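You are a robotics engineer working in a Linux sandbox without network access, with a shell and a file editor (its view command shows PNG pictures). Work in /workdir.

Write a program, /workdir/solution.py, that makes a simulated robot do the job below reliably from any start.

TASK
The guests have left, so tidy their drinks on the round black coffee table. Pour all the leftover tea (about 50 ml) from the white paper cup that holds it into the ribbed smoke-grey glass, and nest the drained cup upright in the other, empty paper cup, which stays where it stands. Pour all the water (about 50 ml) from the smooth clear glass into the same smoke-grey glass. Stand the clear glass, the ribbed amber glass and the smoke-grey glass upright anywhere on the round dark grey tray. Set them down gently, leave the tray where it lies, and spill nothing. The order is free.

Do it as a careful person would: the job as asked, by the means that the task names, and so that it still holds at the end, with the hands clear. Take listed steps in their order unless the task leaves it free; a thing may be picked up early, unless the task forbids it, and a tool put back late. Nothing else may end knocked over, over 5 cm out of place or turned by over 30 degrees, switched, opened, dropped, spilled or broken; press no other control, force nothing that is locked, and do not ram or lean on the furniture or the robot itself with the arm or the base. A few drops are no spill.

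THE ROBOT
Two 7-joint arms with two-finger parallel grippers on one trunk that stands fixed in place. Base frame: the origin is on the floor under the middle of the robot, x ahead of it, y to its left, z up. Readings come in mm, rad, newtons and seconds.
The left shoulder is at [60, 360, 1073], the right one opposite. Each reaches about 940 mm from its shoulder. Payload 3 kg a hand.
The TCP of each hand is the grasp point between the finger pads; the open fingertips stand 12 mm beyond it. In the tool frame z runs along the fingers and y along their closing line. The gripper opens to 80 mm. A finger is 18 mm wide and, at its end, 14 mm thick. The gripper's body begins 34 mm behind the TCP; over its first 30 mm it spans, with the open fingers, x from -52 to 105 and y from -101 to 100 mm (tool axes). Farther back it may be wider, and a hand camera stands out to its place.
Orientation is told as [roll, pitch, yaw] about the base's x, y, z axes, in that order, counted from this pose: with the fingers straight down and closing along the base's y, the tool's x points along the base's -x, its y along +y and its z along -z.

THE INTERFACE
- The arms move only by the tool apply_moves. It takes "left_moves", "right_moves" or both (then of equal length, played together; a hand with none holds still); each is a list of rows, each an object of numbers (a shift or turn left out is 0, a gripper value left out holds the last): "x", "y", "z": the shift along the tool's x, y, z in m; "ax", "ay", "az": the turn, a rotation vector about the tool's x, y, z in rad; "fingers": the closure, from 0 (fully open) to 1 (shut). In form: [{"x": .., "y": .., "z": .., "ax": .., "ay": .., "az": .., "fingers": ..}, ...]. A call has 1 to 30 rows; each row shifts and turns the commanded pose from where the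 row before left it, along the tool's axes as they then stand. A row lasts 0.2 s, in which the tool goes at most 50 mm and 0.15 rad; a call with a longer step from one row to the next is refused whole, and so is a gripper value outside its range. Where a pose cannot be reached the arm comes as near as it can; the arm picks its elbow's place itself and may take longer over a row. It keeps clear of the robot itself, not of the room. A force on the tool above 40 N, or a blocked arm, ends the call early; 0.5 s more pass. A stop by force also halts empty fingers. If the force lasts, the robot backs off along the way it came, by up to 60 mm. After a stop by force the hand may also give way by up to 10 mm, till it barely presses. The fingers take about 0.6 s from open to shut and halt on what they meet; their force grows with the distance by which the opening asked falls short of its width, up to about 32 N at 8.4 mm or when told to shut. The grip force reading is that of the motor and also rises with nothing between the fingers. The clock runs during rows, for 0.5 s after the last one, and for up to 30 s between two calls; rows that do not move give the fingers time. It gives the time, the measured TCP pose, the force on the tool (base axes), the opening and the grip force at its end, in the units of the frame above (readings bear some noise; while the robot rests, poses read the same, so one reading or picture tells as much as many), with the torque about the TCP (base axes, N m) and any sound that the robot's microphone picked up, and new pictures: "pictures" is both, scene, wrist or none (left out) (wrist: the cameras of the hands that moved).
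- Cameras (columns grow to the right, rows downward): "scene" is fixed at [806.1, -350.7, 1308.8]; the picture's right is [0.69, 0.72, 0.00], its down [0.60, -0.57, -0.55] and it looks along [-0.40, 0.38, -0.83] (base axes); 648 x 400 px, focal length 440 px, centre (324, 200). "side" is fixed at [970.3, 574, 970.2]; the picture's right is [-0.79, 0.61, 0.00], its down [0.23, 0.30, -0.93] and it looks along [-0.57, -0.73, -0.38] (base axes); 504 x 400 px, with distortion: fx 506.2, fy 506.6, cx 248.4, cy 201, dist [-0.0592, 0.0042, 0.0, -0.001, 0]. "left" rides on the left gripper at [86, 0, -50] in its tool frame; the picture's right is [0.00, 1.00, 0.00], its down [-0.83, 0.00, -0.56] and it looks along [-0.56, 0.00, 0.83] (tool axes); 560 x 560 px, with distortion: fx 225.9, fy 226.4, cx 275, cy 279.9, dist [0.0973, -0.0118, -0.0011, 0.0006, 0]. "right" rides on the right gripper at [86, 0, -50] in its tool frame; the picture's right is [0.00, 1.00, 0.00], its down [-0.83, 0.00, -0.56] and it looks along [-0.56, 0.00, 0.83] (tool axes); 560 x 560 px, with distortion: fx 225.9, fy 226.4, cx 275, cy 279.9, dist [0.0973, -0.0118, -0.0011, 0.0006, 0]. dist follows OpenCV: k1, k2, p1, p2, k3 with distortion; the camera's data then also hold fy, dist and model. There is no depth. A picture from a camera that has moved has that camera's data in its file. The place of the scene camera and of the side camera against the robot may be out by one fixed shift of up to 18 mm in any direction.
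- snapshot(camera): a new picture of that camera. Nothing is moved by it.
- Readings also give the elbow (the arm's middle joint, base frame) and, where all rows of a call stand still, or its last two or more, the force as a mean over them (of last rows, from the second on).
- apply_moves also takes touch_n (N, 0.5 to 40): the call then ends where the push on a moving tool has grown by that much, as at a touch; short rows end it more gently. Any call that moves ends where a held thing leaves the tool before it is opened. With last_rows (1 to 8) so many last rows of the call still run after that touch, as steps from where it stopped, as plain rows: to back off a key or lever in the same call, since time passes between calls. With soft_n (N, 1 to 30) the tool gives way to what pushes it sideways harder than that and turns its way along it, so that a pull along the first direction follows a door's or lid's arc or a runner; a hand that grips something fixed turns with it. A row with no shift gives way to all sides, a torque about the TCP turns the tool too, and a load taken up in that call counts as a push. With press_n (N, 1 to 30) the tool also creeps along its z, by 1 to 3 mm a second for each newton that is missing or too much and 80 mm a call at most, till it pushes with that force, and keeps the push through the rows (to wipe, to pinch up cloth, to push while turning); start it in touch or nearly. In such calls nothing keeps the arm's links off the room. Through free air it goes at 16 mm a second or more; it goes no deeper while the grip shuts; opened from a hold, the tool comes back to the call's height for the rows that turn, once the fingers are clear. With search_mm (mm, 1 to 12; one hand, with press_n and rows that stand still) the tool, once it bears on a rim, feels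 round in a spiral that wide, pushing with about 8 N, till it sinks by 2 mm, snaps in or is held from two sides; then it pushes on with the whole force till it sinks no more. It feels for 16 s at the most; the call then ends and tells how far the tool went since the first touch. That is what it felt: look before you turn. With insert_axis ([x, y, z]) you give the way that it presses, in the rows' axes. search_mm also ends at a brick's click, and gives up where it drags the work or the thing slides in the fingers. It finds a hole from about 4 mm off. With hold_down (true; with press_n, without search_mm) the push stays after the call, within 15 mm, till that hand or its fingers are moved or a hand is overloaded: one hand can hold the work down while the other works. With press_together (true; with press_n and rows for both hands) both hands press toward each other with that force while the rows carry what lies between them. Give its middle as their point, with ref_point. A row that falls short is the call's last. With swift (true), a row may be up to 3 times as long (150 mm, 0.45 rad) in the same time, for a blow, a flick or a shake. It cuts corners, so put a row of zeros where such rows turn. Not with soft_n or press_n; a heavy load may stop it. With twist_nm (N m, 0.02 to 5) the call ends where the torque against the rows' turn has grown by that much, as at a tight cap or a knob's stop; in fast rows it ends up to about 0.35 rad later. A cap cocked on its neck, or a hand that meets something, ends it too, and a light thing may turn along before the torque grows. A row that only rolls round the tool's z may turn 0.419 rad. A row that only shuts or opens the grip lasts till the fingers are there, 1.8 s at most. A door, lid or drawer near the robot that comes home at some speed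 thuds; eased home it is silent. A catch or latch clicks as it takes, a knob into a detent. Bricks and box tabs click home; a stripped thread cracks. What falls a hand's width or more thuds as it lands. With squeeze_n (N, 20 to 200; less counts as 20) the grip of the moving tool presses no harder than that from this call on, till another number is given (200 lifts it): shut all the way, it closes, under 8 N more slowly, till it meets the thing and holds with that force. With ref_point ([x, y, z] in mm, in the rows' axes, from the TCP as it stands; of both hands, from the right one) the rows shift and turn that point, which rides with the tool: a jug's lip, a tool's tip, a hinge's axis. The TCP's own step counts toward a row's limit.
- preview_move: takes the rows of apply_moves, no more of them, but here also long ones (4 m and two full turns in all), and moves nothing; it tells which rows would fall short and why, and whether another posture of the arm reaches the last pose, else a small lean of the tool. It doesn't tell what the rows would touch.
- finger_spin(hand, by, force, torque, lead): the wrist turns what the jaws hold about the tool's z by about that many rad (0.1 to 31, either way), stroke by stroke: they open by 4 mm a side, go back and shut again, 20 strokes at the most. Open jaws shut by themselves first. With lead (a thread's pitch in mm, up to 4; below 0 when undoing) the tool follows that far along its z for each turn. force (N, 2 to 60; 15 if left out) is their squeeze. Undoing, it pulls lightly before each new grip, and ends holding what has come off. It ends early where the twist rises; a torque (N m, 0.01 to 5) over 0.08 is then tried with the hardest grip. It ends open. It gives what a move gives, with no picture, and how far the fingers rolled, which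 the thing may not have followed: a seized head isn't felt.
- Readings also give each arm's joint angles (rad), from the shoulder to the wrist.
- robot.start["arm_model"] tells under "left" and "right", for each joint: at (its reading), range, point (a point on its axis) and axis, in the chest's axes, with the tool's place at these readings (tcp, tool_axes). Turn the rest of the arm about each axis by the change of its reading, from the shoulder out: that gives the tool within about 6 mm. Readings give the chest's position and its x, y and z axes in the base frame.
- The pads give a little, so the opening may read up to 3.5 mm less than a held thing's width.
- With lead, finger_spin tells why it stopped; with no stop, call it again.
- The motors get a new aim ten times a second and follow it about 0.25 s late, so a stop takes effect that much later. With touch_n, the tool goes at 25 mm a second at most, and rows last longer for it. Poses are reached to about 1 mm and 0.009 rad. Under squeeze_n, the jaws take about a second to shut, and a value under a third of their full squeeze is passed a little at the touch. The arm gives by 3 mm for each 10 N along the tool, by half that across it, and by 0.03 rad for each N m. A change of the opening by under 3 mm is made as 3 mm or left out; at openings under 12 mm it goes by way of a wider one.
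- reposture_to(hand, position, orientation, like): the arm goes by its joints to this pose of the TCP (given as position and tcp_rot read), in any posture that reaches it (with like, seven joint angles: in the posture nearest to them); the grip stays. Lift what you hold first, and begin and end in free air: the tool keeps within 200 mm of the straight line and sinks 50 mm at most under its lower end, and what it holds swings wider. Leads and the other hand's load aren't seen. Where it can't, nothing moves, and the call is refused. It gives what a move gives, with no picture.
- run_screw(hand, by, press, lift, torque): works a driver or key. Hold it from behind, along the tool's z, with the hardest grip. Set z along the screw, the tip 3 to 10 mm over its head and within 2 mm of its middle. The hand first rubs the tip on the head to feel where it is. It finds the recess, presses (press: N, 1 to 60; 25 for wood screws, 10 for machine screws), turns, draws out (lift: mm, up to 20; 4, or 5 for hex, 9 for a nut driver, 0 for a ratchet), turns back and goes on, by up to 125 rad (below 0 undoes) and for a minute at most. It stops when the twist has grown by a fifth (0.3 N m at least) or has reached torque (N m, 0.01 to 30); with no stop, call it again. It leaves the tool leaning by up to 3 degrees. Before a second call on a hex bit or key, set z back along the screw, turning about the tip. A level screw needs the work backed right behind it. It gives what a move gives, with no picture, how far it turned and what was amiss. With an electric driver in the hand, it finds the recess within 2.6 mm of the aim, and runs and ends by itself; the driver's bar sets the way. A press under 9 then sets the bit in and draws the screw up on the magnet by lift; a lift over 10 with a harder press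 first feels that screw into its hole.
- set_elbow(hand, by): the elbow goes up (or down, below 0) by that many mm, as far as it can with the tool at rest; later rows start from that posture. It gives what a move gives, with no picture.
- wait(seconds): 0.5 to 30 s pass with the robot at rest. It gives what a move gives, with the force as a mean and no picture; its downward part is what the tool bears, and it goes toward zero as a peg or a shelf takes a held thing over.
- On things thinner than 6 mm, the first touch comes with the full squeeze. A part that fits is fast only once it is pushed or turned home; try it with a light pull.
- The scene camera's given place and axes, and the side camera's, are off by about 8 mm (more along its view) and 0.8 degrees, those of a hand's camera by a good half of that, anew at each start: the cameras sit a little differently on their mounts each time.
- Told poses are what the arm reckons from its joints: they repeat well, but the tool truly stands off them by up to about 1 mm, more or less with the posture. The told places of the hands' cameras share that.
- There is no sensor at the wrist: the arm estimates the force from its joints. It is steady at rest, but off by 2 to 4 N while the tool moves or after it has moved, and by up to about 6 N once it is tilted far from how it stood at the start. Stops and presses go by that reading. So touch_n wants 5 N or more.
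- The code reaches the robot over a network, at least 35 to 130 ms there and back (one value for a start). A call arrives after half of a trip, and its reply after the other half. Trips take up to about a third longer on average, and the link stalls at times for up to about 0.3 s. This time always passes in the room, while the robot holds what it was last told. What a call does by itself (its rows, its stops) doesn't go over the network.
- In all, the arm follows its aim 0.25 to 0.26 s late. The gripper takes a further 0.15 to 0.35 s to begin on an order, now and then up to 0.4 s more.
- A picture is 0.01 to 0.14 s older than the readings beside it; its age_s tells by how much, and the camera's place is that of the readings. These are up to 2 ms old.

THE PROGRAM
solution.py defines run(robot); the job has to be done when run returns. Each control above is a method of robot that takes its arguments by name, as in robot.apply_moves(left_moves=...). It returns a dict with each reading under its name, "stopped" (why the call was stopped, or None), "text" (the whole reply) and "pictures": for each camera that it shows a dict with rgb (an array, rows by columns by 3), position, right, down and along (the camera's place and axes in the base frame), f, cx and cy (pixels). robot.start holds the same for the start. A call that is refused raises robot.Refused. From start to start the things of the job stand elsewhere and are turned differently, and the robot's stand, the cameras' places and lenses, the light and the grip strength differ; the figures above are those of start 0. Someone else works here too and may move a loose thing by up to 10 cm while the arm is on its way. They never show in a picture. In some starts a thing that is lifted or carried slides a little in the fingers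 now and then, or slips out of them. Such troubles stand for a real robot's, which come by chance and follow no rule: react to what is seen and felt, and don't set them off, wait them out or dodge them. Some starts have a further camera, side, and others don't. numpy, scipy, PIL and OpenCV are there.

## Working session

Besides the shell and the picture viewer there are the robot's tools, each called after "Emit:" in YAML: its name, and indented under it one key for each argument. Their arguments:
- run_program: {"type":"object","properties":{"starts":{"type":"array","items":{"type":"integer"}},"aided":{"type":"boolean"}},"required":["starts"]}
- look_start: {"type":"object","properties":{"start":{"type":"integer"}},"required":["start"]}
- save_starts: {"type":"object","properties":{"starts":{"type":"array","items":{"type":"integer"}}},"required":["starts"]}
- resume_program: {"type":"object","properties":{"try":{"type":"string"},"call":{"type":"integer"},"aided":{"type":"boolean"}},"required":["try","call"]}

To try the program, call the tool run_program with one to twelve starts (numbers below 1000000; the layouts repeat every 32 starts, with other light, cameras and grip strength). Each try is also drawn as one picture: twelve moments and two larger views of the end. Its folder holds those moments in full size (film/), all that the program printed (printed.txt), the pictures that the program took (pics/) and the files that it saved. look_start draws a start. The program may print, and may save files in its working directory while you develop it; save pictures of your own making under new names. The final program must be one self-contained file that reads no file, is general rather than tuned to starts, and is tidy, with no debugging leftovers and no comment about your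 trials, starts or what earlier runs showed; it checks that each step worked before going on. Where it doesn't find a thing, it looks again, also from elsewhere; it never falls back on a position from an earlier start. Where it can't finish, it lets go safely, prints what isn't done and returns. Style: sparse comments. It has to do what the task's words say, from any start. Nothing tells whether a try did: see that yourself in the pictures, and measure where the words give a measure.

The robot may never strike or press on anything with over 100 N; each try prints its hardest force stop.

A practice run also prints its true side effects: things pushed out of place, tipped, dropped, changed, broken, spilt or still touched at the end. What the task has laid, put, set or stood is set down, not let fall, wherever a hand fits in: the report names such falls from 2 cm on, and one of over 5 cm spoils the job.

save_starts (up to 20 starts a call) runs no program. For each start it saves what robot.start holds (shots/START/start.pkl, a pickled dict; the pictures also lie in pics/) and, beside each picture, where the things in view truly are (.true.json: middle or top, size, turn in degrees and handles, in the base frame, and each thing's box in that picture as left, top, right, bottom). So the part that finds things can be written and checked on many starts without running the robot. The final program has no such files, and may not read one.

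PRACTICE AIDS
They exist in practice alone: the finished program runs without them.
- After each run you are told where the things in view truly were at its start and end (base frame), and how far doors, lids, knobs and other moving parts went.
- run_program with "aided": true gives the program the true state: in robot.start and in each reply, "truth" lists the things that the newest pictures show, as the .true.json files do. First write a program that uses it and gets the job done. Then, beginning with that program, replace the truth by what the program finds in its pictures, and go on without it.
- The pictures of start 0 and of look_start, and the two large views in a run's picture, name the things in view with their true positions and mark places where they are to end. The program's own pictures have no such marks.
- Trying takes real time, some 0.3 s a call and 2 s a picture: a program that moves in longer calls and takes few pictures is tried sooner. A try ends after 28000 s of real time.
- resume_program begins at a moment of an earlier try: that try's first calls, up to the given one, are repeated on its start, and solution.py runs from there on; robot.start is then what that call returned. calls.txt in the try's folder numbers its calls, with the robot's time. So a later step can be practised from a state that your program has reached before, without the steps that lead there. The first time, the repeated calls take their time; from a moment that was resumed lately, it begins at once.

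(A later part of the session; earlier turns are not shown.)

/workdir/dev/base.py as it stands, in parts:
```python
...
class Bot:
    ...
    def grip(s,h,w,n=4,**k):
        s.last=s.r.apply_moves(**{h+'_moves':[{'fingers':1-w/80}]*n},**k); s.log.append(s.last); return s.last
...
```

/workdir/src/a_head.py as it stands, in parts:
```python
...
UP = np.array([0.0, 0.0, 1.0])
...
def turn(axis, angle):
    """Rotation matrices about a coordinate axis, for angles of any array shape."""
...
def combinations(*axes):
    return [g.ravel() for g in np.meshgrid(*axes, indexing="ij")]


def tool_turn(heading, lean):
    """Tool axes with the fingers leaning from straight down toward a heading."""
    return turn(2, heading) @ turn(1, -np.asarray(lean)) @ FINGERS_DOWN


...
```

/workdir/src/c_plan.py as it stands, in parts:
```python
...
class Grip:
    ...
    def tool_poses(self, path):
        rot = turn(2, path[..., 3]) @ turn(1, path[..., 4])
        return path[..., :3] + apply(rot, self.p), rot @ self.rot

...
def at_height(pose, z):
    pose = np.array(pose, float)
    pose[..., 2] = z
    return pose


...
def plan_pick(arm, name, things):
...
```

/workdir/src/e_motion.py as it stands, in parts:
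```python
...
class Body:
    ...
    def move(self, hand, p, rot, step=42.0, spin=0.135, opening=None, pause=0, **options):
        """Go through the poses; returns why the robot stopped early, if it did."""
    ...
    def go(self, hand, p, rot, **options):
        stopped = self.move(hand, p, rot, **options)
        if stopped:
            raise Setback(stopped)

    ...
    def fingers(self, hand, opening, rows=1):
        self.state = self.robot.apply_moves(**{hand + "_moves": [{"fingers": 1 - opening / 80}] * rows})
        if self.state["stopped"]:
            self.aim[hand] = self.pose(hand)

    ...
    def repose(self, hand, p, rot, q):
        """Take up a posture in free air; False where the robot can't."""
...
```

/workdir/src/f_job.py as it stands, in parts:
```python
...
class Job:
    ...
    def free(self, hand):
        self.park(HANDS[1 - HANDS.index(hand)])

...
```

```bash
cd /workdir; cat src/b_kin.py; cat src/c_plan.py
```

```text
# ---------------------------------------------------------------- kinematics

class Arm:
    """Kinematics of one arm, for many postures at once."""

    def __init__(self, start, hand):
        model = start["arm_model"][hand]
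        chest, origin = np.array(start["chest axes"]).T, np.array(start["chest position"])
        self.hand = hand
        self.zero = np.array(model["at"])
        self.low, self.high = np.array(model["range"]).T
        self.points = np.array(model["point"]) @ chest.T + origin
        axes = np.array(model["axis"]) @ chest.T
        self.axes = axes / np.linalg.norm(axes, axis=1, keepdims=True)
        self.skew = np.cross(np.eye(3), self.axes[:, None])
        self.tcp = chest @ model["tcp"] + origin
        self.tool = matrix(rotvec(chest @ np.array(model["tool_axes"]).T))
        self.shoulder = self.points[0]
        self.side = np.sign(self.shoulder[1])

    def forward(self, q):
        """TCP, tool axes, and the joints' points and axes."""
        d = (q - self.zero)[..., None, None]
        steps = np.eye(3) + np.sin(d) * self.skew + (1 - np.cos(d)) * (self.skew @ self.skew)
        links = np.diff(np.vstack([self.points, self.tcp]), axis=0)
        points, axes = np.empty((2,) + q.shape + (3,))
        p, rot = self.points[0], np.eye(3)
        for i in range(7):
            rot = rot @ steps[:, i]
            points[:, i], axes[:, i] = p, rot @ self.axes[i]
            p = p + rot @ links[i]
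        return p, rot @ self.tool, points, axes

    def step(self, q, p, rot):
        """Toward a pose by the least joint motion, as the arm itself chooses it."""
        now, now_rot, points, axes = self.forward(q)
        error = np.hstack([(p - now) / 1000, np.cross(now_rot, rot, axis=1).sum(2) / 2])
        jac = np.concatenate([np.cross(axes, now[:, None] - points) / 1000, axes], 2)
        dq = least_motion(jac, error)
        pinned = (q >= self.high) & (dq > 0) | (q <= self.low) & (dq < 0)
        some = pinned.any(1)
        dq[some] = least_motion(jac[some] * ~pinned[some, :, None], error[some])
        return np.clip(q + dq / np.maximum(1, np.abs(dq).max(1, keepdims=True) / 0.5), self.low, self.high)

    def reaches(self, q, p, rot):
        now, now_rot = self.forward(q)[:2]
        return (np.linalg.norm(now - p, axis=1) < 2) & (np.abs(now_rot - rot).max((1, 2)) < 0.02)

    def solve(self, p, rot, swivel):
        """Elbow-up postures for poses, with the elbow swung aside by about `swivel`."""
        q = np.tile([0, 0.9, 0, 1.9, 0, 0.5, 0], (len(p), 1))
        q[:, 0] = (bearing(p - 207 * rot[:, :, 2] - self.shoulder) - 0.8 * swivel) * self.axes[0, 2]
        q[:, 2] = swivel * self.axes[0, 2]
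        gap = self.forward(q)[1].transpose(0, 2, 1) @ rot
        sense = self.axes[6] @ self.tool[:, 2]
        roll = sense * np.arctan2(gap[:, 1, 0] - gap[:, 0, 1], gap[:, 0, 0] + gap[:, 1, 1])
        middle = (self.low[6] + self.high[6]) / 2
        q[:, 6] = middle + wrap(roll - middle)
        for _ in range(12):
            q = self.step(q, p, rot)
        return q, self.reaches(q, p, rot)

    def follow(self, q, p, rot):
        """Postures along paths of poses (paths by steps) and the strain of each path."""
        postures = np.repeat(q[:, None], p.shape[1], 1)
        live = np.arange(len(q))
        for k in range(p.shape[1]):
            for _ in range(3):
                q = self.step(q, p[live, k], rot[live, k])
            postures[live, k] = q
            good = self.reaches(q, p[live, k], rot[live, k]) & (q[:, 3] > 0.55)
            live, q = live[good], q[good]
        moves = np.abs(np.diff(postures, axis=1)).max(2, initial=0)
        slack = self.slack(postures).min(1)
        strain = 2 * shortfall(slack, 0.35) + 4 * shortfall(slack, 0.05) + 0.1 * moves.sum(1)
        strain += 3 * shortfall(postures[..., 3].min(1) - 0.45, 0.6)
        strain += 5 * np.maximum(moves.max(1, initial=0) - 0.35, 0)
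        strain[~np.isin(np.arange(len(strain)), live)] = np.inf
        return postures, strain

    def slack(self, q):
        return np.minimum(q - self.low, self.high - q).min(-1)

    def balls(self, q):
        """Centres and radii of balls that cover the wrist and the forearm."""
        p, rot, points, axes = self.forward(q)
        elbow, wrist, z = points[:, 3], points[:, 5], rot[:, :, 2]
        centres = [p - 125 * z, p - 175 * z, p - 225 * z, wrist,
                   wrist + 75 * axes[:, 5], wrist - 75 * axes[:, 5]]
        centres += [wrist + s * (elbow - wrist) for s in (0.25, 0.5, 0.75, 1)]
        return np.stack(centres, 1), np.array([62, 50, 50, 58, 54, 54, 85, 70, 70, 85.0])


def least_motion(jac, error):
    return apply(jac, np.linalg.solve(jac.transpose(0, 2, 1) @ jac + 1e-4 * np.eye(6), error[..., None])[..., 0])


def shortfall(value, ample):
    """0 from `ample` on, rising to 1 where nothing is left."""
    return np.clip(1 - value / ample, 0, None) ** 2


# ---------------------------------------------------------------- collisions

PALM = np.array([(x, y, z) for x, z in ((21, -34), (0, -34), (-21, -34), (32, -60), (-32, -60))
                 for y in np.linspace(-102, 102, 11)])
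CAMERA_BOX = np.array([(x, y, z) for x, z in ((72, -38), (97, -33), (107, -62), (60, -75))
                       for y in (-16, 0, 16)])


def finger_points(opening):
    return np.array([(x, side * (opening / 2 + y), z) for x in (-10, 10) for side in (-1, 1)
                     for y, z in ((0, 12), (14, 12), (17, -10), (26, -30))])


def skin_points(shape):
    levels = np.linspace(0, shape.height, 4)
    return np.vstack([circle(12) * shape.radius(z) + z * UP for z in levels])


def box_gap(a, b):
    return np.hypot(np.maximum(a, 0), np.maximum(b, 0)) + np.minimum(np.maximum(a, b), 0)


def gap_to_things(points, things, radii=0.0):
    """Least distance from each path's points to the standing things."""
    radii = np.broadcast_to(radii, points.shape[:-1])
    gaps = np.full(points.shape[:-1], 99.0)
    low = points[..., 2] - radii < TABLE_Z + 160
    near = points[low]
    least = np.full(len(near), 199.0)
    for name, foot in things.items():
        shape = SHAPES[name]
        rho, z = flat_distance(near, foot), near[:, 2] - foot[2]
        aside = rho - shape.radius(z)
        if shape is TRAY:
            aside = np.maximum(aside, TRAY_INNER - rho)
        least = np.minimum(least, box_gap(aside, z - shape.height))
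    gaps[low] = least - radii[low]
    return gaps.reshape(len(points), -1).min(1)


def gap_to_fixtures(points, radii=0.0):
    """Least distance from each path's points to the table and the robot's own stand."""
    x, y, z = np.moveaxis(points, -1, 0)
    plate = box_gap(box_gap(x - 170, np.abs(y) - 505), np.abs(z - 710) - 35)
    pillars = box_gap(np.hypot(x - 60, np.abs(y) - 360) - 95, np.abs(z - 910) - 200)
    gaps = np.minimum(z - TABLE_Z - TRAY_FLOOR, np.minimum(plate, pillars) - 15) - radii
    return gaps.reshape(len(points), -1).min(1)


def placed(points, p, rot):
    return points @ np.swapaxes(rot, -1, -2) + p[..., None, :]


def gap_cost(gap, least=4.0, ample=22.0):
    return np.where(gap < least, np.inf, 4 * shortfall(gap - least, ample - least))


# ---------------------------------------------------------------- planning
#
# A path is a run of vessel poses (foot x, y, z, heading, tilt toward the heading).
# The grip, which is the tool's pose in the vessel's frame, turns it into tool poses.

HOVER = 85.0
FULL_TILT = np.radians(106)
HEADINGS = np.radians(np.arange(0, 360, 15))
SWIVELS = np.array([-0.7, 0.0, 0.7])


@dataclass
class Grip:
    p: np.ndarray
    rot: np.ndarray

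    def __getitem__(self, i):
        return Grip(self.p[i], self.rot[i])

    def tool_poses(self, path):
        rot = turn(2, path[..., 3]) @ turn(1, path[..., 4])
        return path[..., :3] + apply(rot, self.p), rot @ self.rot

    def vessel_pose(self, p, rot):
        axes = rot @ self.rot.T
        heading = bearing(axes[:, 1]) - np.pi / 2
        tilt = np.arctan2(axes[:, 2] @ spokes(heading), axes[2, 2])
        return np.r_[p - axes @ self.p, heading, tilt]


@dataclass
class Plans:
    """Rival plans for one arm and one vessel; every array has a row for each."""
    arm: Arm
    name: str
    grip: Grip
    pose: np.ndarray
    q: np.ndarray
    cost: np.ndarray
    parts: dict = field(default_factory=dict)

    def __len__(self):
        return len(self.cost)

    def __getitem__(self, i):
        return replace(self, grip=self.grip[i], pose=self.pose[i], q=self.q[i], cost=self.cost[i],
                       parts={k: v[i] for k, v in self.parts.items()})

    def best(self, count, kinds=None):
        """The cheapest plans, and of each kind only one."""
        order = np.argsort(self.cost)
        order = order[np.isfinite(self.cost[order])]
        if kinds is not None:
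            order = order[np.sort(np.unique(kinds[order], axis=0, return_index=True)[1])]
        return self[order[:count]]

    def extended(self, part, path, things, holding=True, spared=None):
        """These plans, each followed by its path, less those that strain or collide."""
        p, rot = self.grip[:, None].tool_poses(path)
        postures, strain = self.arm.follow(self.q, p, rot)
        plans = replace(self, pose=path[:, -1], q=postures[:, -1], cost=self.cost + strain,
                        parts={**self.parts, part: path})
        live = np.flatnonzero(np.isfinite(plans.cost))
        if len(live):
            plans.cost[live] += self.crowding(postures[live], p[live], rot[live], path[live],
                                              things, holding, spared)
        return plans[np.isfinite(plans.cost)]

    def crowding(self, postures, p, rot, path, things, holding, spared):
        shape = SHAPES[self.name]
        others = {k: v for k, v in things.items() if k != self.name}
        strangers = {k: v for k, v in others.items() if k != spared}
        centres, radii = self.arm.balls(postures.reshape(-1, 7))
        centres = centres.reshape(len(p), -1, len(radii), 3)
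        body = placed(np.vstack([PALM, CAMERA_BOX]), p, rot)
        fingers = placed(finger_points(opening_for(shape)), p, rot)
        gaps = [gap_to_things(body, others), gap_to_things(fingers, strangers),
                gap_to_things(centres, others, radii), gap_to_fixtures(body),
                gap_to_fixtures(centres[:, :, :7], radii[:7])]
        if holding:
            skin = placed(skin_points(shape), path[..., :3],
                          turn(2, path[..., 3]) @ turn(1, path[..., 4]))
            gaps.append(gap_to_things(skin, strangers) + 2)
        return gap_cost(np.min(gaps, axis=0))


def opening_for(shape):
    return 30.0 if shape is RIBBED else 80.0


def grips_for(shape):
    """Ribbed glasses are wider than the jaws open, so they are pinched by the wall."""
    if shape is RIBBED:
        lean, side = combinations(np.radians([0, 14, 27]), [-1, 1])
        depth = 34 * np.cos(lean) - 21 * np.sin(lean) - 7
        p = np.c_[0 * lean, 43.7 * side, shape.height - np.minimum(depth, 18)]
        return Grip(p, tool_turn(0, lean)), 1.2 * lean
    lean = np.radians([30.0, 20.0])
    depth = np.array([9.0, 9.0]) if shape is CUP else np.array([13.0, 17.0])
    return Grip(np.c_[0 * lean, 0 * lean, shape.height - depth], tool_turn(0, lean)), 0 * lean


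def line(a, b, steps):
    return a[:, None] + (b - a)[:, None] * np.linspace(0, 1, steps + 1)[:, None]


def at_height(pose, z):
    pose = np.array(pose, float)
    pose[..., 2] = z
    return pose


def upright(foot, heading):
    return np.c_[np.broadcast_to(foot, (len(heading), 3)), heading, 0 * heading]


def carry_path(start, end, z):
    """Up to a height, across, and down again."""
    a, b = at_height(start, np.maximum(z, start[:, 2])), at_height(end, np.maximum(z, end[:, 2]))
    return np.hstack([line(start, a, 3), line(a, b, 11)[:, 1:], line(b, end, 3)[:, 1:]])


def pour_path(shape, receiver, heading):
    """From upright to drained, with the lip over the glass and the wall clear of its rim."""
    tilt = np.linspace(0, FULL_TILT, 13)
    slope = np.minimum(tilt + np.arctan((shape.rim - shape.radius(40)) / (shape.height - 40)), 1.45)
    rise = 16 + np.minimum(shape.height * np.cos(tilt), 40 / np.tan(slope + 1e-3))
    lip = np.c_[-11 + 0 * tilt, 0 * tilt, RIBBED.height + np.maximum(rise, 21)]
    foot = lip - turn(1, tilt) @ np.array([shape.rim, 0, shape.height])
    feet = np.asarray(receiver)[..., None, :] + apply(turn(2, heading)[:, None], foot)
    return np.dstack([feet, *np.meshgrid(heading, tilt, indexing="ij")])


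def plan_pick(arm, name, things):
    grips, costs = grips_for(SHAPES[name])
    kind, heading, swivel = combinations(np.arange(len(costs)), HEADINGS, SWIVELS)
    pose = upright(things[name], heading)
    hover = at_height(pose, pose[:, 2] + HOVER)
    q, reached = arm.solve(*grips[kind].tool_poses(hover), swivel)
    plans = Plans(arm, name, grips[kind], hover, q, costs[kind] + 0.2 * np.abs(swivel), {"posture": q})
    return plans[reached].extended("reach", line(hover, pose, 4)[reached], things, holding=False)


def plan_pour(plans, things):
    index, swing = combinations(np.arange(len(plans)), np.radians(np.arange(-160, 161, 20)))
    plans = plans[index]
    heading = plans.pose[:, 3] + swing
    path = pour_path(SHAPES[plans.name], things["smoked glass"], heading)
    plans.parts["pour"] = path
    wrist = plans.grip.tool_poses(path[:, -1])
    wrist = wrist[0] - 207 * wrist[1][:, :, 2] - plans.arm.shoulder
    plans = plans[np.linalg.norm(wrist, axis=1) < 770]
    above = plans.parts["pour"][:, 0]
    plans = plans.extended("bring", carry_path(plans.pose, above, above[:, 2]), things)
    plans = plans.extended("pour", plans.parts["pour"], things)
    return plans.extended("right", plans.parts["pour"][:, ::-1], things)


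def plan_put(plans, things, spots, spot_costs=0.0, spared=None):
    """Stand the vessel at one of the spots, by a low way if one is free."""
    swings = np.radians(np.arange(-150, 151, 30 if len(spots) > 1 else 15))
    index, spot, swing, high = combinations(np.arange(len(plans)), np.arange(len(spots)), swings, [0, 1])
    plans = plans[index]
    plans.cost += np.broadcast_to(spot_costs, len(spots))[spot] + 0.6 * high
    end = upright(spots[spot], plans.pose[:, 3] + swing)
    low_z = TABLE_Z + 20 + (CUP.height if spared else TRAY.height)
    over = at_height(end, low_z)
    plans.parts["carry"] = carry_path(plans.pose, over, np.where(high, TABLE_Z + 150, low_z))
    plans.parts["lower"] = line(over, end, 3)
    p, rot = plans.grip.tool_poses(end)
    plans = plans[np.linalg.norm(p - 207 * rot[:, :, 2] - plans.arm.shoulder, axis=1) < 790]
    plans = plans.extended("carry", plans.parts["carry"], things)
    plans = plans.extended("lower", plans.parts["lower"], things, spared=spared)
    leave = line(plans.pose, at_height(plans.pose, plans.pose[:, 2] + HOVER), 3)
    return plans.extended("leave", leave, things, holding=False, spared=spared)
```

```bash
cd /workdir; cat src/e_motion.py; cat src/f_job.py; cat dev/eyes_truth.py dev/logwrap.py; cat dev/e6.py
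```

```text
# ---------------------------------------------------------------- motion

class Setback(Exception):
    """A step did not go as planned; the job looks around and tries again."""


def paced(p, rot, step, spin):
    """Poses, one for each row, that ease in and out along a run of poses."""
    turns = rotvec(rot[:-1].transpose(0, 2, 1) @ rot[1:])
    spans = np.maximum(np.linalg.norm(np.diff(p, axis=0), axis=1) / step,
                       np.linalg.norm(turns, axis=1) / spin) + 1e-6
    marks = np.r_[0, np.cumsum(spans)]
    count = int(np.ceil(marks[-1] + (1.5 if marks[-1] > 2 else 0.5)))
    pace = np.minimum(1, np.minimum(np.arange(count), np.arange(count)[::-1]) * 0.4 + 0.4)
    s = np.interp(np.cumsum(pace) / pace.sum() * marks[-1], marks, np.arange(len(marks)))
    i = np.minimum(s.astype(int), len(turns) - 1)
    share = (s - i)[:, None]
    return p[i] + share * (p[i + 1] - p[i]), rot[i] @ matrix(share * turns[i])


def rows_along(p, rot):
    back = rot[:-1].transpose(0, 2, 1)
    steps = np.hstack([apply(back, np.diff(p, axis=0)) / 1000, rotvec(back @ rot[1:])])
    return [dict(zip(("x", "y", "z", "ax", "ay", "az"), map(float, step))) for step in steps]


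class Body:
    """The robot's controls, with the commanded poses kept track of."""

    def __init__(self, robot):
        self.robot = robot
        self.state = robot.start
        self.arms = {hand: Arm(robot.start, hand) for hand in HANDS}
        self.aim = {hand: tool_pose(robot.start, hand) for hand in HANDS}

    def pose(self, hand):
        return tool_pose(self.state, hand)

    def joints(self, hand):
        return np.array(self.state[hand + "_joint angles"])

    def width(self, hand):
        return self.state[hand + "_gripper_width"]

    def squeeze(self, hand):
        return self.state[hand + "_grasp_force"]

    def from_aim(self, hand, p, rot):
        return (np.vstack([self.aim[hand][0], np.reshape(p, (-1, 3))]),
                np.vstack([self.aim[hand][1][None], np.reshape(rot, (-1, 3, 3))]))

    def move(self, hand, p, rot, step=42.0, spin=0.135, opening=None, pause=0, **options):
        """Go through the poses; returns why the robot stopped early, if it did."""
        p, rot = self.from_aim(hand, *paced(*self.from_aim(hand, p, rot), step, spin))
        rows = rows_along(p, rot) + [{"x": 0.0} for _ in range(pause)]
        if opening is not None:
            rows[0]["fingers"] = 1 - opening / 80
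        for part in np.array_split(np.arange(len(rows)), -(-len(rows) // 30)):
            self.state = self.robot.apply_moves(**{hand + "_moves": [rows[i] for i in part]}, **options)
            if self.state["stopped"]:
                self.aim[hand] = self.pose(hand)
                return self.state["stopped"]
        now, now_rot = self.pose(hand)
        drift = rotvec(now_rot @ rot[-1].T)
        if np.linalg.norm(now - p[-1]) > 6 or np.linalg.norm(drift) > 0.05:
            self.aim[hand] = now, now_rot
            return "the arm fell short"
        self.aim[hand] = p[-1] + 0.3 * (now - p[-1]), matrix(0.3 * drift) @ rot[-1]
        return None

    def go(self, hand, p, rot, **options):
        stopped = self.move(hand, p, rot, **options)
        if stopped:
            raise Setback(stopped)

    def shift(self, hand, offset, **options):
        return self.move(hand, self.aim[hand][0] + offset, self.aim[hand][1], **options)

    def fingers(self, hand, opening, rows=1):
        self.state = self.robot.apply_moves(**{hand + "_moves": [{"fingers": 1 - opening / 80}] * rows})
        if self.state["stopped"]:
            self.aim[hand] = self.pose(hand)

    def can_follow(self, hand, p, rot):
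        rows = rows_along(*self.from_aim(hand, p, rot))
        try:
            return "fall short" not in self.robot.preview_move(**{hand + "_moves": rows})["text"]
        except self.robot.Refused:
            return False

    def repose(self, hand, p, rot, q):
        """Take up a posture in free air; False where the robot can't."""
        rpy = Rotation.from_matrix(rot @ FINGERS_DOWN).as_euler("xyz")
        try:
            self.state = self.robot.reposture_to(hand=hand, position=p.tolist(),
                                                 orientation=rpy.tolist(), like=q.tolist())
        except self.robot.Refused as refusal:
            print("REFUSED", refusal)
            return False
        arrived = not self.state["stopped"] and np.linalg.norm(self.pose(hand)[0] - p) < 6
        self.aim[hand] = (p, rot) if arrived else self.pose(hand)
        return arrived

    def picture(self, camera):
        return self.robot.snapshot(camera=camera)["pictures"][camera]


# ---------------------------------------------------------------- the job

CLEAR_OF_TABLE = TABLE_Z + 265
CAMERA_IN_TOOL = np.array([86.0, 0.0, -50.0])
# Heading off the arm's line, lean, and the camera's distance back from and height over the table.
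SURVEY_VIEWS = ((0.0, -0.25, 130, 440), (0.95, -0.1, 190, 370), (0.0, 0.25, 330, 330), (-0.95, -0.1, 190, 370))
TRAY_SPOTS = np.vstack([circle(16) * 92, circle(8) * 50, [0, 0, 0]]) + TRAY_FLOOR * UP


class Job:
    def __init__(self, robot):
        self.body = Body(robot)
        self.eyes = Eyes(self.body)
        self.parked = set()
        self.surveyed = set()
        self.drained = set()
        self.held = None

    @property
    def things(self):
        return self.eyes.things

    # -- moving the empty hands

    def rise(self, hand):
        lack = CLEAR_OF_TABLE - self.body.aim[hand][0][2]
        if lack > 10:
            self.body.shift(hand, lack * UP)

    def take_posture(self, hand, p, rot, costs):
        """Go to the cheapest of these poses that the arm can take."""
        arm = self.body.arms[hand]
        index, swivel = combinations(np.arange(len(p)), SWIVELS)
        q, reached = arm.solve(p[index], rot[index], swivel)
        gap = np.minimum(gap_to_fixtures(placed(np.vstack([PALM, CAMERA_BOX]), p[index], rot[index])),
                         gap_to_fixtures(arm.balls(q)[0][:, :7], 60.0))
        cost = costs[index] + np.abs(swivel) + 2 * shortfall(arm.slack(q), 0.3)
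        cost[~reached | (gap < 15) | (q[:, 3] < 0.7) | (arm.slack(q) < 0.05)] = np.inf
        self.rise(hand)
        self.parked.discard(hand)
        return any(np.isfinite(cost[i]) and self.body.repose(hand, p[index[i]], rot[index[i]], q[i])
                   for i in np.argsort(cost)[:5])

    def park(self, hand):
        """Out of the other arm's way and of the scene camera's sight."""
        if hand in self.parked:
            return
        arm = self.body.arms[hand]
        heading, reach = combinations(arm.side * np.radians([10, 30, 50, 70]), [370, 470])
        p = at_height(arm.shoulder + reach[:, None] * spokes(heading), 980)
        eye = self.body.robot.start["pictures"]["scene"]["position"]
        sight = np.linspace(eye, self.eyes.middle(), 20)
        gap = np.linalg.norm((p + 120 * UP)[:, None] - sight, axis=2).min(1)
        costs = 6 * shortfall(gap, 380) + 6 * shortfall(flat_distance(p, self.eyes.middle()), 650)
        if self.take_posture(hand, p, tool_turn(heading, 0), costs):
            self.parked.add(hand)

    def free(self, hand):
        self.park(HANDS[1 - HANDS.index(hand)])

    def survey(self, hand, views=SURVEY_VIEWS):
        self.free(hand)
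        middle = self.eyes.middle()
        pictures = []
        for swing, lean, back, height in views:
            toward = bearing(middle - self.body.arms[hand].shoulder)
            pull, extra, lift = combinations(np.arange(-100, 301, 50.0), [0, 0.25], [0, 70])
            rot = tool_turn(toward + swing + 0 * pull, lean + extra)
            p = (middle - back * spokes(toward + swing) - pull[:, None] * spokes(toward)
                 + (height + lift)[:, None] * UP - rot @ CAMERA_IN_TOOL)
            if self.take_posture(hand, p, rot, np.abs(pull) / 60 + 3 * extra + lift / 50):
                pictures.append(self.eyes.shot(hand))
        self.eyes.locate(pictures + [self.eyes.shot("scene")])
        self.surveyed.add(hand)

    def nearer_hand(self):
        return min(HANDS, key=lambda h: flat_distance(self.body.arms[h].shoulder, self.eyes.middle()))

    # -- choosing how to do a step

    def free_spots(self, name, things):
        spots = things["tray"] + TRAY_SPOTS
        gap = np.full(len(spots), 99.0)
        for other, foot in things.items():
            if other not in (name, "tray"):
                gap = np.minimum(gap, flat_distance(spots, foot) - SHAPES[other].rim - SHAPES[name].rim)
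        inward = 0.4 * (np.linalg.norm(TRAY_SPOTS, axis=1) < 80)
        return spots[gap > 18], (inward + shortfall(gap, 60))[gap > 18]

    def onward(self, plans, things, spots=None):
        """Extend plans for a vessel in the grip to the end of its handling."""
        name = plans.name
        if name in ("tea cup", "clear glass") and name not in self.drained:
            plans = plan_pour(plans, things)
            plans = plans.best(5, np.c_[plans.pose[:, 3].round(1), plans.grip.rot[:, 2, 2].round(2)])
        if name == "tea cup":
            spot = things["empty cup"] + NEST_RISE * UP
            return plan_put(plans, things, spot[None], spared="empty cup")
        spots, costs = self.free_spots(name, things) if spots is None else (spots, 0.0)
        return plan_put(plans.best(2 if len(spots) > 1 else 12), things, spots, costs)

    def options(self, name, things, spots=None):
        """Whole plans for a vessel, the best first."""
        found = []
        for hand, arm in self.body.arms.items():
            plans = self.onward(plan_pick(arm, name, things).best(12), things, spots)
            plans.cost += 0 if hand in self.surveyed else 0.8
            plans = plans.best(3, plans.parts["posture"].round(1))
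            found += [plans[[i]] for i in range(len(plans))]
        return sorted(found, key=lambda plan: plan.cost[0])

    def options_for_receiver(self):
        """Plans that stand the smoked glass where both drinks can be poured into it."""
        name, things = "smoked glass", self.things
        spots, costs = self.free_spots(name, things)
        sources = [n for n in ("tea cup", "clear glass") if n not in self.drained]
        for source in sources:
            visits = [source] + ["empty cup"] * (source == "tea cup")
            costs = costs + np.min([
                np.maximum(flat_distance(spots, arm.shoulder) - 560, 0) / 50
                + sum(max(flat_distance(things[n], arm.shoulder) - 690, 0) / 15 for n in visits)
                for arm in self.body.arms.values()], axis=0)
        rated = []
        while np.isfinite(costs).any() and sum(total < 40 for total, _ in rated) < 2:
            i = np.argmin(costs)
            spot, total = spots[i], costs[i]
            costs[flat_distance(spots, spot) < 50] = np.inf
            plans = self.options(name, things, spot[None])
            if plans:
                for source in sources:
                    later = self.options(source, {**things, name: spot})
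                    total += later[0].cost[0] if later else 40
                rated.append((total + plans[0].cost[0], plans))
        return min(rated, key=lambda r: r[0])[1] if rated else []

    def replan(self, hand, name, grip):
        pose = grip.vessel_pose(*self.body.aim[hand])
        pose[4] = 0
        return Plans(self.body.arms[hand], name, grip[None], pose[None],
                     self.body.joints(hand)[None], np.zeros(1))

    # -- handling

    def handle(self, options):
        plan = self.approach(options)
        hand, name, grip = plan.arm.hand, plan.name, plan.grip[0]
        self.take(hand, name, grip, plan.parts["reach"][0])
        if "pour" in plan.parts:
            self.carry(hand, name, grip, plan.parts["bring"][0])
            self.pour(hand, name, grip, plan.parts["pour"][0])
        self.carry(hand, name, grip, plan.parts["carry"][0])
        self.set_down(hand, name, grip, plan.parts["lower"][0])

    def approach(self, options):
        for plan in options:
            hand = plan.arm.hand
            if hand not in self.surveyed:
                self.survey(hand)
            self.free(hand)
            self.rise(hand)
            self.parked.discard(hand)
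            p, rot = plan.grip[0].tool_poses(plan.parts["reach"][0, 0])
            high = at_height(p, max(p[2], CLEAR_OF_TABLE))
            if not self.body.repose(hand, high, rot, plan.parts["posture"][0]):
                continue
            ends = [plan.parts[k][0, i] for k, picks in (("reach", [-1]), ("bring", [3, 9, 14, 17]),
                                                         ("pour", [4, 8, 12]), ("right", [4, 8, 12]),
                                                         ("carry", [3, 9, 14, 17]), ("lower", [-1]))
                    if k in plan.parts for i in picks]
            if self.body.can_follow(hand, *plan.grip[0].tool_poses(np.array(ends))):
                self.eyes.check([self.eyes.shot(hand)])
                self.body.go(hand, p, rot, opening=opening_for(SHAPES[plan.name]))
                return plan
            print("PREVIEW FAILS")
        raise Setback("no way to reach it")

    def take(self, hand, name, grip, reach):
        body, shape = self.body, SHAPES[name]
        self.eyes.check([self.eyes.shot(hand), self.eyes.shot("scene")])
        pose = np.r_[self.things[name], reach[-1, 3:]]
        if flat_distance(pose, reach[-1]) > 8:
            raise Setback("it has been moved")
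        p, rot = grip.tool_poses(pose)
        depth = shape.height - grip.p[2]
        body.go(hand, p + (depth + 24) * UP, rot, step=25)
        body.go(hand, p, rot, step=6, touch_n=9)
        if shape is CUP:
            body.fingers(hand, 53, 4)
        else:
            body.fingers(hand, 0)
        self.held = hand, name
        print("took", name, body.width(hand), body.squeeze(hand))

    def carry(self, hand, name, grip, path):
        for leg in (path[:4], path[3:15], path[14:]):
            if np.abs(leg[-1] - leg[0]).max() > 0.01:
                self.body.go(hand, *grip.tool_poses(leg[1:]), step=30 if len(leg) > 4 else 22)
                self.eyes.check([self.eyes.shot(hand)])

    def pour(self, hand, name, grip, path):
        begin = 6 if name == "tea cup" else 8
        self.eyes.check([self.eyes.shot("scene")])
        self.body.go(hand, *grip.tool_poses(path[1:begin]), step=30, spin=0.12)
        self.eyes.check([self.eyes.shot(hand)])
        self.body.go(hand, *grip.tool_poses(path[begin:]), step=15, spin=0.05, pause=6)
        self.eyes.check([self.eyes.shot(hand)])
        self.drained.add(name)
        self.body.go(hand, *grip.tool_poses(path[-2::-1]), step=30)

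    def set_down(self, hand, name, grip, lower):
        body = self.body
        p, rot = grip.tool_poses(lower[-1])
        body.go(hand, p + 12 * UP, rot, step=15)
        if name == "tea cup":
            stop = body.move(hand, p + 1 * UP, rot, step=3, touch_n=5)
        else:
            stop = body.move(hand, p - 6 * UP, rot, step=2.5, touch_n=6)
        print("down", name, body.pose(hand)[0] - p, (stop or "")[:90], body.state[hand + "_contact_force"])
        body.fingers(hand, 24 if SHAPES[name] is RIBBED else 80)
        self.held = None
        self.things[name] = lower[-1, :3]
        body.go(hand, body.aim[hand][0] + HOVER * UP, rot, step=25)
        self.eyes.check([self.eyes.shot(hand)])

    def do(self):
        self.survey(self.nearer_hand())
        for name in ("smoked glass", "tea cup", "clear glass", "amber glass"):
            for attempt in range(3):
                t = time.time()
                options = self.options_for_receiver() if name == "smoked glass" else self.options(name, self.things)
                print("PLAN", name, round(time.time() - t, 1), [(o.arm.hand, o.cost.round(1)) for o in options])
                try:
                    self.handle(options)
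                    break
                except Setback as why:
                    print("SETBACK", name, why)
                    if self.held:
                        self.eyes.shot("scene"); self.eyes.shot(self.held[0]); self.eyes.shot("side")
                        hand = self.held[0]
                        self.body.fingers(hand, 80); self.held = None
                        self.rise(hand)
                    self.survey(self.nearer_hand(), SURVEY_VIEWS[:1])
        self.survey(self.nearer_hand(), SURVEY_VIEWS[:2])


def run(robot):
    job = Job(robot)
    job.do()
class Eyes:
    def __init__(self, body):
        self.body=body; self.things={}; self.first=True; self.update(body.robot.start['truth'])
    def update(self, truth):
        cups=[]
        for t in truth:
            n=t['name'].replace('used ','').replace('round ',''); c=np.array([t['centre'][0],t['centre'][1],t['foot_top_z'][0]])
            if 'cup' in n: cups.append(c)
            elif n in SHAPES: self.things[n]=c
        if self.first:
            cups.sort(key=lambda c:np.linalg.norm(c-self.things['amber glass'])); self.first=False
        if len(cups)==2: self.things['tea cup'],self.things['empty cup']=cups
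    def middle(self):
        v=np.array([self.things[n] for n in self.things]); return at_height((v.mean(0)+self.things['tray'])/2,TABLE_Z) if not hasattr(self,'m') else self.m
    def shot(self,c):
        self.m=self.middle()
        r=self.body.robot.snapshot(camera=c); return r
    def locate(self,ps):
        for p in ps: self.update(p['truth'])
    check=locate


import time, pickle
class Logged:
    def __init__(s,r):
        s._r=r; s.start=r.start; s.Refused=r.Refused; s.log=[('start',{},r.start)]; s.seen={}; s.n=0
    def __getattr__(s,name):
        def call(**k):
            s.n+=1
            r=getattr(s._r,name)(**k); s.log.append((name,k,r))
            if r.get('stopped') and 'as much as was asked' not in r['stopped']: print('  [%d] stopped:'%s.n,r['stopped'][:110])
            if name=='preview_move' and 'fall short' in r['text']: print('  [%d]'%s.n,r['text'][:250])
            for key in r:
                if 'sound' in key or 'heard' in key or 'micro' in key: print('  [%d] t=%s'%(s.n,r.get('time')),key,r[key])
            return r
        return call
_run=run
def run(robot):
    L=Logged(robot); t=time.time()
    try: _run(L)
    finally:
        pickle.dump(L.log,open('log.pkl','wb')); print('real',round(time.time()-t),'cpu',round(time.process_time()))

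def run(robot):
    J=Job(robot); b=J.body; T=J.things
    best=None
    for name in ('tea cup','empty cup'):
        for h,arm in b.arms.items():
            P=plan_pick(arm,name,T).best(1)
            if len(P) and (best is None or P.cost[0]+3*(name[0]=='e')<best[0]): best=P.cost[0]+3*(name[0]=='e'),P
    P=best[1]; h=P.arm.hand; J.free(h); g=P.grip[0]
    p,rot=g.tool_poses(P.parts['reach'][0,0]); b.repose(h,at_height(p,690),rot,P.parts['posture'][0])
    p,rot=g.tool_poses(P.parts['reach'][0,-1]); b.go(h,p+40*UP,rot); b.go(h,p,rot,step=8)
    def show(r,t0): return '%.1f:%.1f/%.1f%s%s'%(r['time']-t0,r[h+'_gripper_width'],r[h+'_grasp_force'],'S'+r['stopped'][15:17] if r['stopped'] else '',r.get('heard',''))
    def test(tag,ws,extra={},pre=68,**k):
        if pre: b.fingers(h,pre,1)
        t0=b.state['time']
        r=robot.apply_moves(**{h+'_moves':[dict(extra,fingers=1-w/80) for w in ws]},**k); o=[show(r,t0)]
        for i in range(3): r=robot.wait(seconds=0.5); o.append(show(r,t0))
        b.state=r; print(tag,' '.join(o))
    test('one59',[59])
    test('on56',[56],pre=None)
    test('ramp',[67,66,65,64,63,62,61,60,59,58,57])
    test('moving',[59,59],{'z':-0.0002})
    test('sq',[59],squeeze_n=20)
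    test('sq56',[56],pre=None)
    test('sq57',[57],pre=80)
    test('sq55',[55],pre=68)
```

```bash
cd /workdir; ls runs; for r in runs/008* runs/009*; do echo "== $r"; cat $r/printed.txt | cut -c1-220; done
```

```text
003_start0
004_start0
005_start0
006_start0
007_start0
007_start1
007_start10
007_start3
008_start0
008_start1
008_start10
008_start2
008_start3
008_start4
008_start42
008_start5
008_start6
008_start7
008_start8
008_start9
009_start0
009_start42
009_start6
009_start8
== runs/008_start0
tea cup right 19.999999999999993
68 (68.0, 0.1, None, False)
64 (64.3, 0.4, None, False)
61 (60.7, 1.0, None, True)
58 (58.2, 1.9, None, False)
55 (56.3, 3.3, None, False)
52 (52.9, 5.9, None, False)
49 (51.2, 7.1, None, False)
46 (47.9, 8.6, 'crack', False)
43 (45.8, 9.3, None, False)
== runs/008_start1
tea cup right 19.999999999999993
68 (68.0, 0.1, None, False)
64 (64.3, 0.3, None, False)
61 (60.5, 1.5, None, True)
58 (58.1, 1.8, None, False)
55 (55.4, 3.5, None, False)
52 (53.4, 5.5, None, False)
49 (50.7, 7.2, None, False)
46 (47.9, 6.7, 'crack', False)
43 (44.9, 9.5, None, False)
== runs/008_start10
tea cup right 19.999999999999993
68 (68.0, 0.1, None, False)
64 (64.3, 0.7, None, False)
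61 (59.8, 1.9, None, True)
58 (57.8, 2.4, None, True)
55 (55.3, 4.4, None, False)
52 (53.4, 4.1, None, True)
49 (50.5, 5.8, None, False)
46 (47.3, 8.0, 'crack', False)
43 (44.5, 9.1, None, False)
== runs/008_start2
empty cup right 29.999999999999993
68 (68.0, 0.0, None, False)
64 (64.3, 0.7, None, False)
61 (60.8, 1.4, None, True)
58 (58.7, 2.1, None, False)
55 (56.1, 4.1, None, False)
52 (53.5, 6.9, None, False)
49 (51.4, 7.7, None, False)
46 (48.6, 8.5, 'crack', False)
43 (45.6, 10.7, None, False)
== runs/008_start3
empty cup left 29.999999999999993
68 (68.1, 0.0, None, False)
64 (64.2, 0.4, None, False)
61 (60.6, 1.6, None, True)
58 (58.0, 2.3, None, True)
55 (55.1, 4.3, None, True)
52 (52.5, 6.7, None, False)
49 (42.9, 15.4, 'crack', True)
46 (45.8, 5.2, None, True)
43 (44.2, 7.4, None, False)
== runs/008_start4
empty cup left 29.999999999999993
68 (68.1, 0.2, None, False)
64 (64.2, 0.5, None, False)
61 (59.7, 2.6, None, True)
58 (57.6, 2.5, None, True)
55 (51.0, 12.7, None, True)
52 (47.7, 12.6, 'crack', True)
49 (45.3, 13.3, None, True)
46 (46.8, 4.6, None, False)
43 (44.7, 8.7, None, False)
== runs/008_start42
tea cup right 19.999999999999993
68 (68.1, 0.0, None, False)
64 (63.7, 0.6, None, False)
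61 (61.0, 1.5, None, False)
58 (50.8, 9.6, None, True)
55 (54.5, 2.6, None, True)
52 (45.3, 12.1, 'crack', True)
49 (47.8, 4.3, None, True)
46 (46.2, 6.1, None, False)
43 (37.5, 17.1, None, True)
== runs/008_start5
empty cup left 29.999999999999993
68 (68.0, 0.1, None, False)
64 (64.4, 0.5, None, False)
61 (60.7, 1.7, None, True)
58 (58.4, 2.6, None, False)
55 (55.4, 3.7, None, False)
52 (53.5, 5.3, None, False)
49 (50.2, 6.3, 'crack', False)
46 (47.5, 7.7, None, False)
43 (44.9, 8.2, None, False)
== runs/008_start6
empty cup left 19.999999999999993
68 (67.9, 0.1, None, False)
64 (64.4, 0.0, None, False)
61 (55.1, 9.2, None, True)
58 (58.6, 1.3, None, False)
55 (52.8, 17.2, None, True)
52 (47.8, 12.7, 'crack', True)
49 (46.4, 17.5, None, True)
46 (46.7, 8.6, None, False)
43 (44.7, 7.8, None, False)
== runs/008_start7
empty cup left 19.999999999999993
68 (68.1, 0.2, None, False)
64 (64.2, 0.7, None, False)
61 (60.6, 1.2, None, True)
58 (58.2, 2.1, None, False)
55 (55.4, 4.6, None, False)
52 (53.3, 6.0, None, False)
49 (50.7, 7.3, None, False)
46 (47.8, 7.6, 'crack', False)
43 (45.0, 10.3, None, False)
== runs/008_start8
tea cup right 19.999999999999993
68 (68.0, 0.1, None, False)
64 (64.2, 0.3, None, False)
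61 (54.1, 9.7, None, True)
58 (51.7, 11.8, None, True)
55 (54.7, 3.8, None, True)
52 (46.4, 13.0, 'crack', True)
49 (43.7, 14.3, None, True)
46 (41.0, 15.2, None, True)
43 (38.4, 16.4, None, True)
== runs/008_start9
empty cup left 29.999999999999993
68 (68.0, 0.0, None, False)
64 (64.2, 0.5, None, False)
61 (59.6, 2.3, None, True)
58 (51.5, 13.8, None, True)
55 (55.2, 1.6, None, True)
52 (52.6, 3.3, 'crack', False)
49 (42.9, 16.2, None, True)
46 (46.0, 4.4, None, False)
43 (43.6, 7.8, None, False)
== runs/009_start0
one59 1.2:59.8/2.3 2.4:59.4/1.9 3.5:59.4/1.2 4.6:59.4/2.0
on56 1.2:56.5/3.3 2.3:56.5/3.2 3.5:56.5/3.4 4.6:56.5/3.3
ramp 2.8:57.3/3.2 4.0:57.1/2.2 5.1:57.1/2.4 6.2:57.1/2.5
moving 1.5:59.6/1.5 2.6:59.6/1.5 3.7:59.6/1.4 4.8:59.6/1.7
sq 1.3:59.0/1.9 2.4:58.8/1.6 3.5:58.8/1.5 4.6:58.8/2.3
sq56 1.1:56.7/3.2 2.2:56.7/2.7 3.3:56.7/2.6 4.4:56.7/2.8
sq57 1.8:58.2/3.0 2.9:58.0/2.4 4.0:58.0/2.7 5.1:58.0/2.7
sq55 3.1:55.4/1.3S1  4.2:55.2/1.3 5.4:55.2/1.5 6.5:55.2/1.7
== runs/009_start42
one59 1.2:57.3/3.2S1  2.2:57.3/3.3 3.3:60.0/10.0 4.3:56.6/3.2
on56 1.8:56.4/1.3crack 2.8:56.4/1.3 3.8:56.4/1.2 4.9:56.4/1.5
ramp 3.1:49.2/7.7S11 4.1:57.0/1.2 5.1:57.0/0.9 6.2:57.0/0.6
moving 1.2:57.5/0.4 2.2:57.5/1.1 3.3:57.5/0.7 4.3:57.5/1.3
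sq 1.5:57.3/0.8 2.5:57.3/1.0 3.6:57.3/0.8 4.6:57.3/1.4
sq56 1.8:56.6/1.1 2.8:51.5/18.8 3.9:56.4/1.0 4.9:56.4/1.2
sq57 1.5:56.6/2.3 2.6:56.4/1.0 3.6:56.4/1.4 4.7:56.1/1.4
sq55 1.7:54.7/2.0S1  2.8:54.7/1.4 3.8:55.0/1.8 4.9:54.7/1.9
== runs/009_start6
one59 1.8:60.0/0.9S1  2.9:58.9/1.9 4.0:59.2/1.2 5.1:59.2/1.5
on56 1.8:56.8/1.6S1  2.8:51.6/12.5 3.9:55.4/1.8 4.9:56.3/1.1
ramp 3.3:56.5/2.1S11 4.3:56.5/1.8 5.3:56.5/1.7 6.4:56.5/1.9
moving 1.4:53.4/8.7S2  2.4:59.2/0.5 3.4:59.2/0.8 4.5:59.2/1.1
sq 1.6:58.0/2.4S1  2.7:57.7/1.6 3.7:57.7/1.1 4.8:57.7/1.3
sq56 1.2:50.5/10.4S1  2.2:56.8/1.6 3.2:50.5/9.6 4.3:56.5/2.2
sq57 1.8:57.1/0.1S1  2.8:57.1/1.6 3.8:57.4/1.5 4.9:55.7/17.5
sq55 2.3:55.4/0.9S1  3.3:52.5/16.5 4.4:56.3/1.4 5.4:50.5/12.3
== runs/009_start8
one59 1.2:59.7/2.0 2.2:59.5/1.4 3.2:59.5/1.2 4.3:59.5/1.2
on56 1.1:50.1/13.1S1  2.2:56.2/1.6 3.2:56.2/2.2 4.2:56.2/2.2
ramp 3.1:56.9/1.6S11 4.1:56.9/1.2 5.2:56.9/1.7 6.2:56.9/1.4
moving 1.6:59.1/0.6 2.6:59.1/0.9 3.7:59.1/0.0 4.7:59.1/0.4
sq 0.9:59.5/1.6 2.0:59.1/0.6 3.0:59.1/0.5 4.1:59.1/0.8
sq56 1.0:49.5/10.2S1  2.0:56.0/0.7 3.1:56.2/1.5 4.1:56.2/1.9
sq57 1.9:50.3/10.1S1  2.9:57.5/1.2 3.9:57.5/1.5 5.0:57.5/0.8
sq55 1.1:55.0/4.4 2.1:54.6/3.0 3.2:54.6/2.0 4.2:54.6/1.7
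```

```bash
cd /workdir; cat dev/e5.py; python3 - <<'E'
import json
print(json.dumps(json.load(open('shots/0/pics/000_scene.true.json')),indent=0)[:2500].replace('\n',' '))
E
ls shots/0/pics
```

```text
def run(robot):
    J=Job(robot); b=J.body; T=J.things
    best=None
    for name in ('tea cup','empty cup'):
        for h,arm in b.arms.items():
            P=plan_pick(arm,name,T).best(1)
            if len(P) and (best is None or P.cost[0]+3*(name[0]=='e')<best[0]): best=P.cost[0]+3*(name[0]=='e'),P
    P=best[1]; h=P.arm.hand; J.free(h); g=P.grip[0]
    p,rot=g.tool_poses(P.parts['reach'][0,0]); b.repose(h,at_height(p,690),rot,P.parts['posture'][0])
    p,rot=g.tool_poses(P.parts['reach'][0,-1]); b.go(h,p+40*UP,rot); b.go(h,p,rot,step=8)
    print(P.name,h,np.degrees(np.arccos(-rot[2,2])))
    for w in (68,64,61,58,55,52,49,46,43):
        b.fingers(h,w,3); a=(b.width(h),b.squeeze(h),b.state.get('heard'),bool(b.state['stopped']))
        print(w,a)
{ "time_s": 0.0, "things": [ { "name": "used paper cup", "centre": [ 503.0, 144.0, 464.0 ], "size": [ 66.0, 65.0, 78.0 ], "yaw": 135.0, "tilt": 0, "foot_top_z": [ 425.0, 503.0 ], "box": [ 371, 172, 403, 211 ] }, { "name": "used smoked glass", "centre": [ 604.0, 106.0, 486.0 ], "size": [ 92.0, 90.0, 122.0 ], "yaw": -127.0, "tilt": 0, "foot_top_z": [ 425.0, 547.0 ], "box": [ 389, 193, 436, 251 ] }, { "name": "used paper cup", "centre": [ 416.0, 99.0, 464.0 ], "size": [ 66.0, 65.0, 78.0 ], "yaw": 135.0, "tilt": 0, "foot_top_z": [ 425.0, 503.0 ], "box": [ 331, 160, 361, 199 ] }, { "name": "used clear glass", "centre": [ 695.0, 11.0, 484.0 ], "size": [ 74.0, 72.0, 118.0 ], "yaw": 135.0, "tilt": 0, "foot_top_z": [ 425.0, 543.0 ], "box": [ 394, 255, 437, 307 ] }, { "name": "round tray", "centre": [ 488.0, -125.0, 437.0 ], "size":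 [ 330.0, 330.0, 24.0 ], "yaw": 135.0, "tilt": 0, "foot_top_z": [ 425.0, 449.0 ], "box": [ 217, 200, 371, 343 ] }, { "name": "used amber glass", "centre": [ 724.0, -116.0, 486.0 ], "size": [ 92.0, 90.0, 122.0 ], "yaw": 135.0, "tilt": 0, "foot_top_z": [ 425.0, 547.0 ], "box": [ 356, 303, 409, 361 ] } ] }
000_left.json
000_left.png
000_left.true.json
000_right.json
000_right.png
000_right.true.json
000_scene.json
000_scene.png
000_scene.true.json
000_side.json
000_side.png
000_side.true.json
```

```bash
cd /workdir; cat > dev/e7.py <<'E'

def grips_for(shape):
    lean, side = combinations(np.radians([0, 14]), [-1, 1])
    p = np.c_[0 * lean, 30.3 * side, shape.height - 9+0*lean]
    return Grip(p, turn(0,-side*np.radians(6))@tool_turn(0, lean)), 1.2 * lean
def opening_for(shape): return 26.
def run(robot):
    J=Job(robot); b=J.body; T=J.things
    best=None
    for name in ('tea cup','empty cup'):
        for h,arm in b.arms.items():
            P=plan_pick(arm,name,T).best(1)
            if len(P) and (best is None or P.cost[0]+30*(name[0]=='t')<best[0]): best=P.cost[0]+30*(name[0]=='t'),P
    P=best[1]; h=P.arm.hand; J.free(h); g=P.grip[0]
    p,rot=g.tool_poses(P.parts['reach'][0,0]); b.repose(h,at_height(p,690),rot,P.parts['posture'][0])
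    p,rot=g.tool_poses(P.parts['reach'][0,-1]); b.go(h,p+40*UP,rot,opening=26); b.go(h,p,rot,step=8)
    def show(tag):
        r=b.state; tr=robot.snapshot(camera=h)['truth']
        c=min([t for t in tr if 'cup' in t['name']],key=lambda t:np.linalg.norm(np.array(t['centre'])-b.pose(h)[0]))
        print(tag,'%.1f/%.1f'%(r[h+'_gripper_width'],r[h+'_grasp_force']),(r['stopped'] or '')[:40],r.get('heard',''),((np.array(c['centre'])-b.pose(h)[0])@b.pose(h)[1]).round(),c['tilt'])
    show('pre')
    b.state=robot.apply_moves(**{h+'_moves':[{'fingers':1}]},squeeze_n=20); show('shut')
    b.state=robot.wait(seconds=1); show('wait')
    b.move(h,p+100*UP,rot,step=15); show('up')
    pose=P.parts['reach'][0,-1]+[0,0,100,0,0]
    b.move(h,*g.tool_poses(np.array([pose+[0,0,30,0,0.6]]))); show('tilt')
    b.move(h,*g.tool_poses(np.array([pose]))); show('back')
    b.move(h,p+1*UP,rot,step=15); show('down')
    b.state=robot.apply_moves(**{h+'_moves':[{'fingers':1}]*4},squeeze_n=200); show('hard')
    b.fingers(h,26); show('open')
E
cat src/a_head.py src/b_kin.py src/c_plan.py dev/eyes_truth.py src/e_motion.py src/f_job.py dev/e7.py > solution.py
```

```text
(no output)
```

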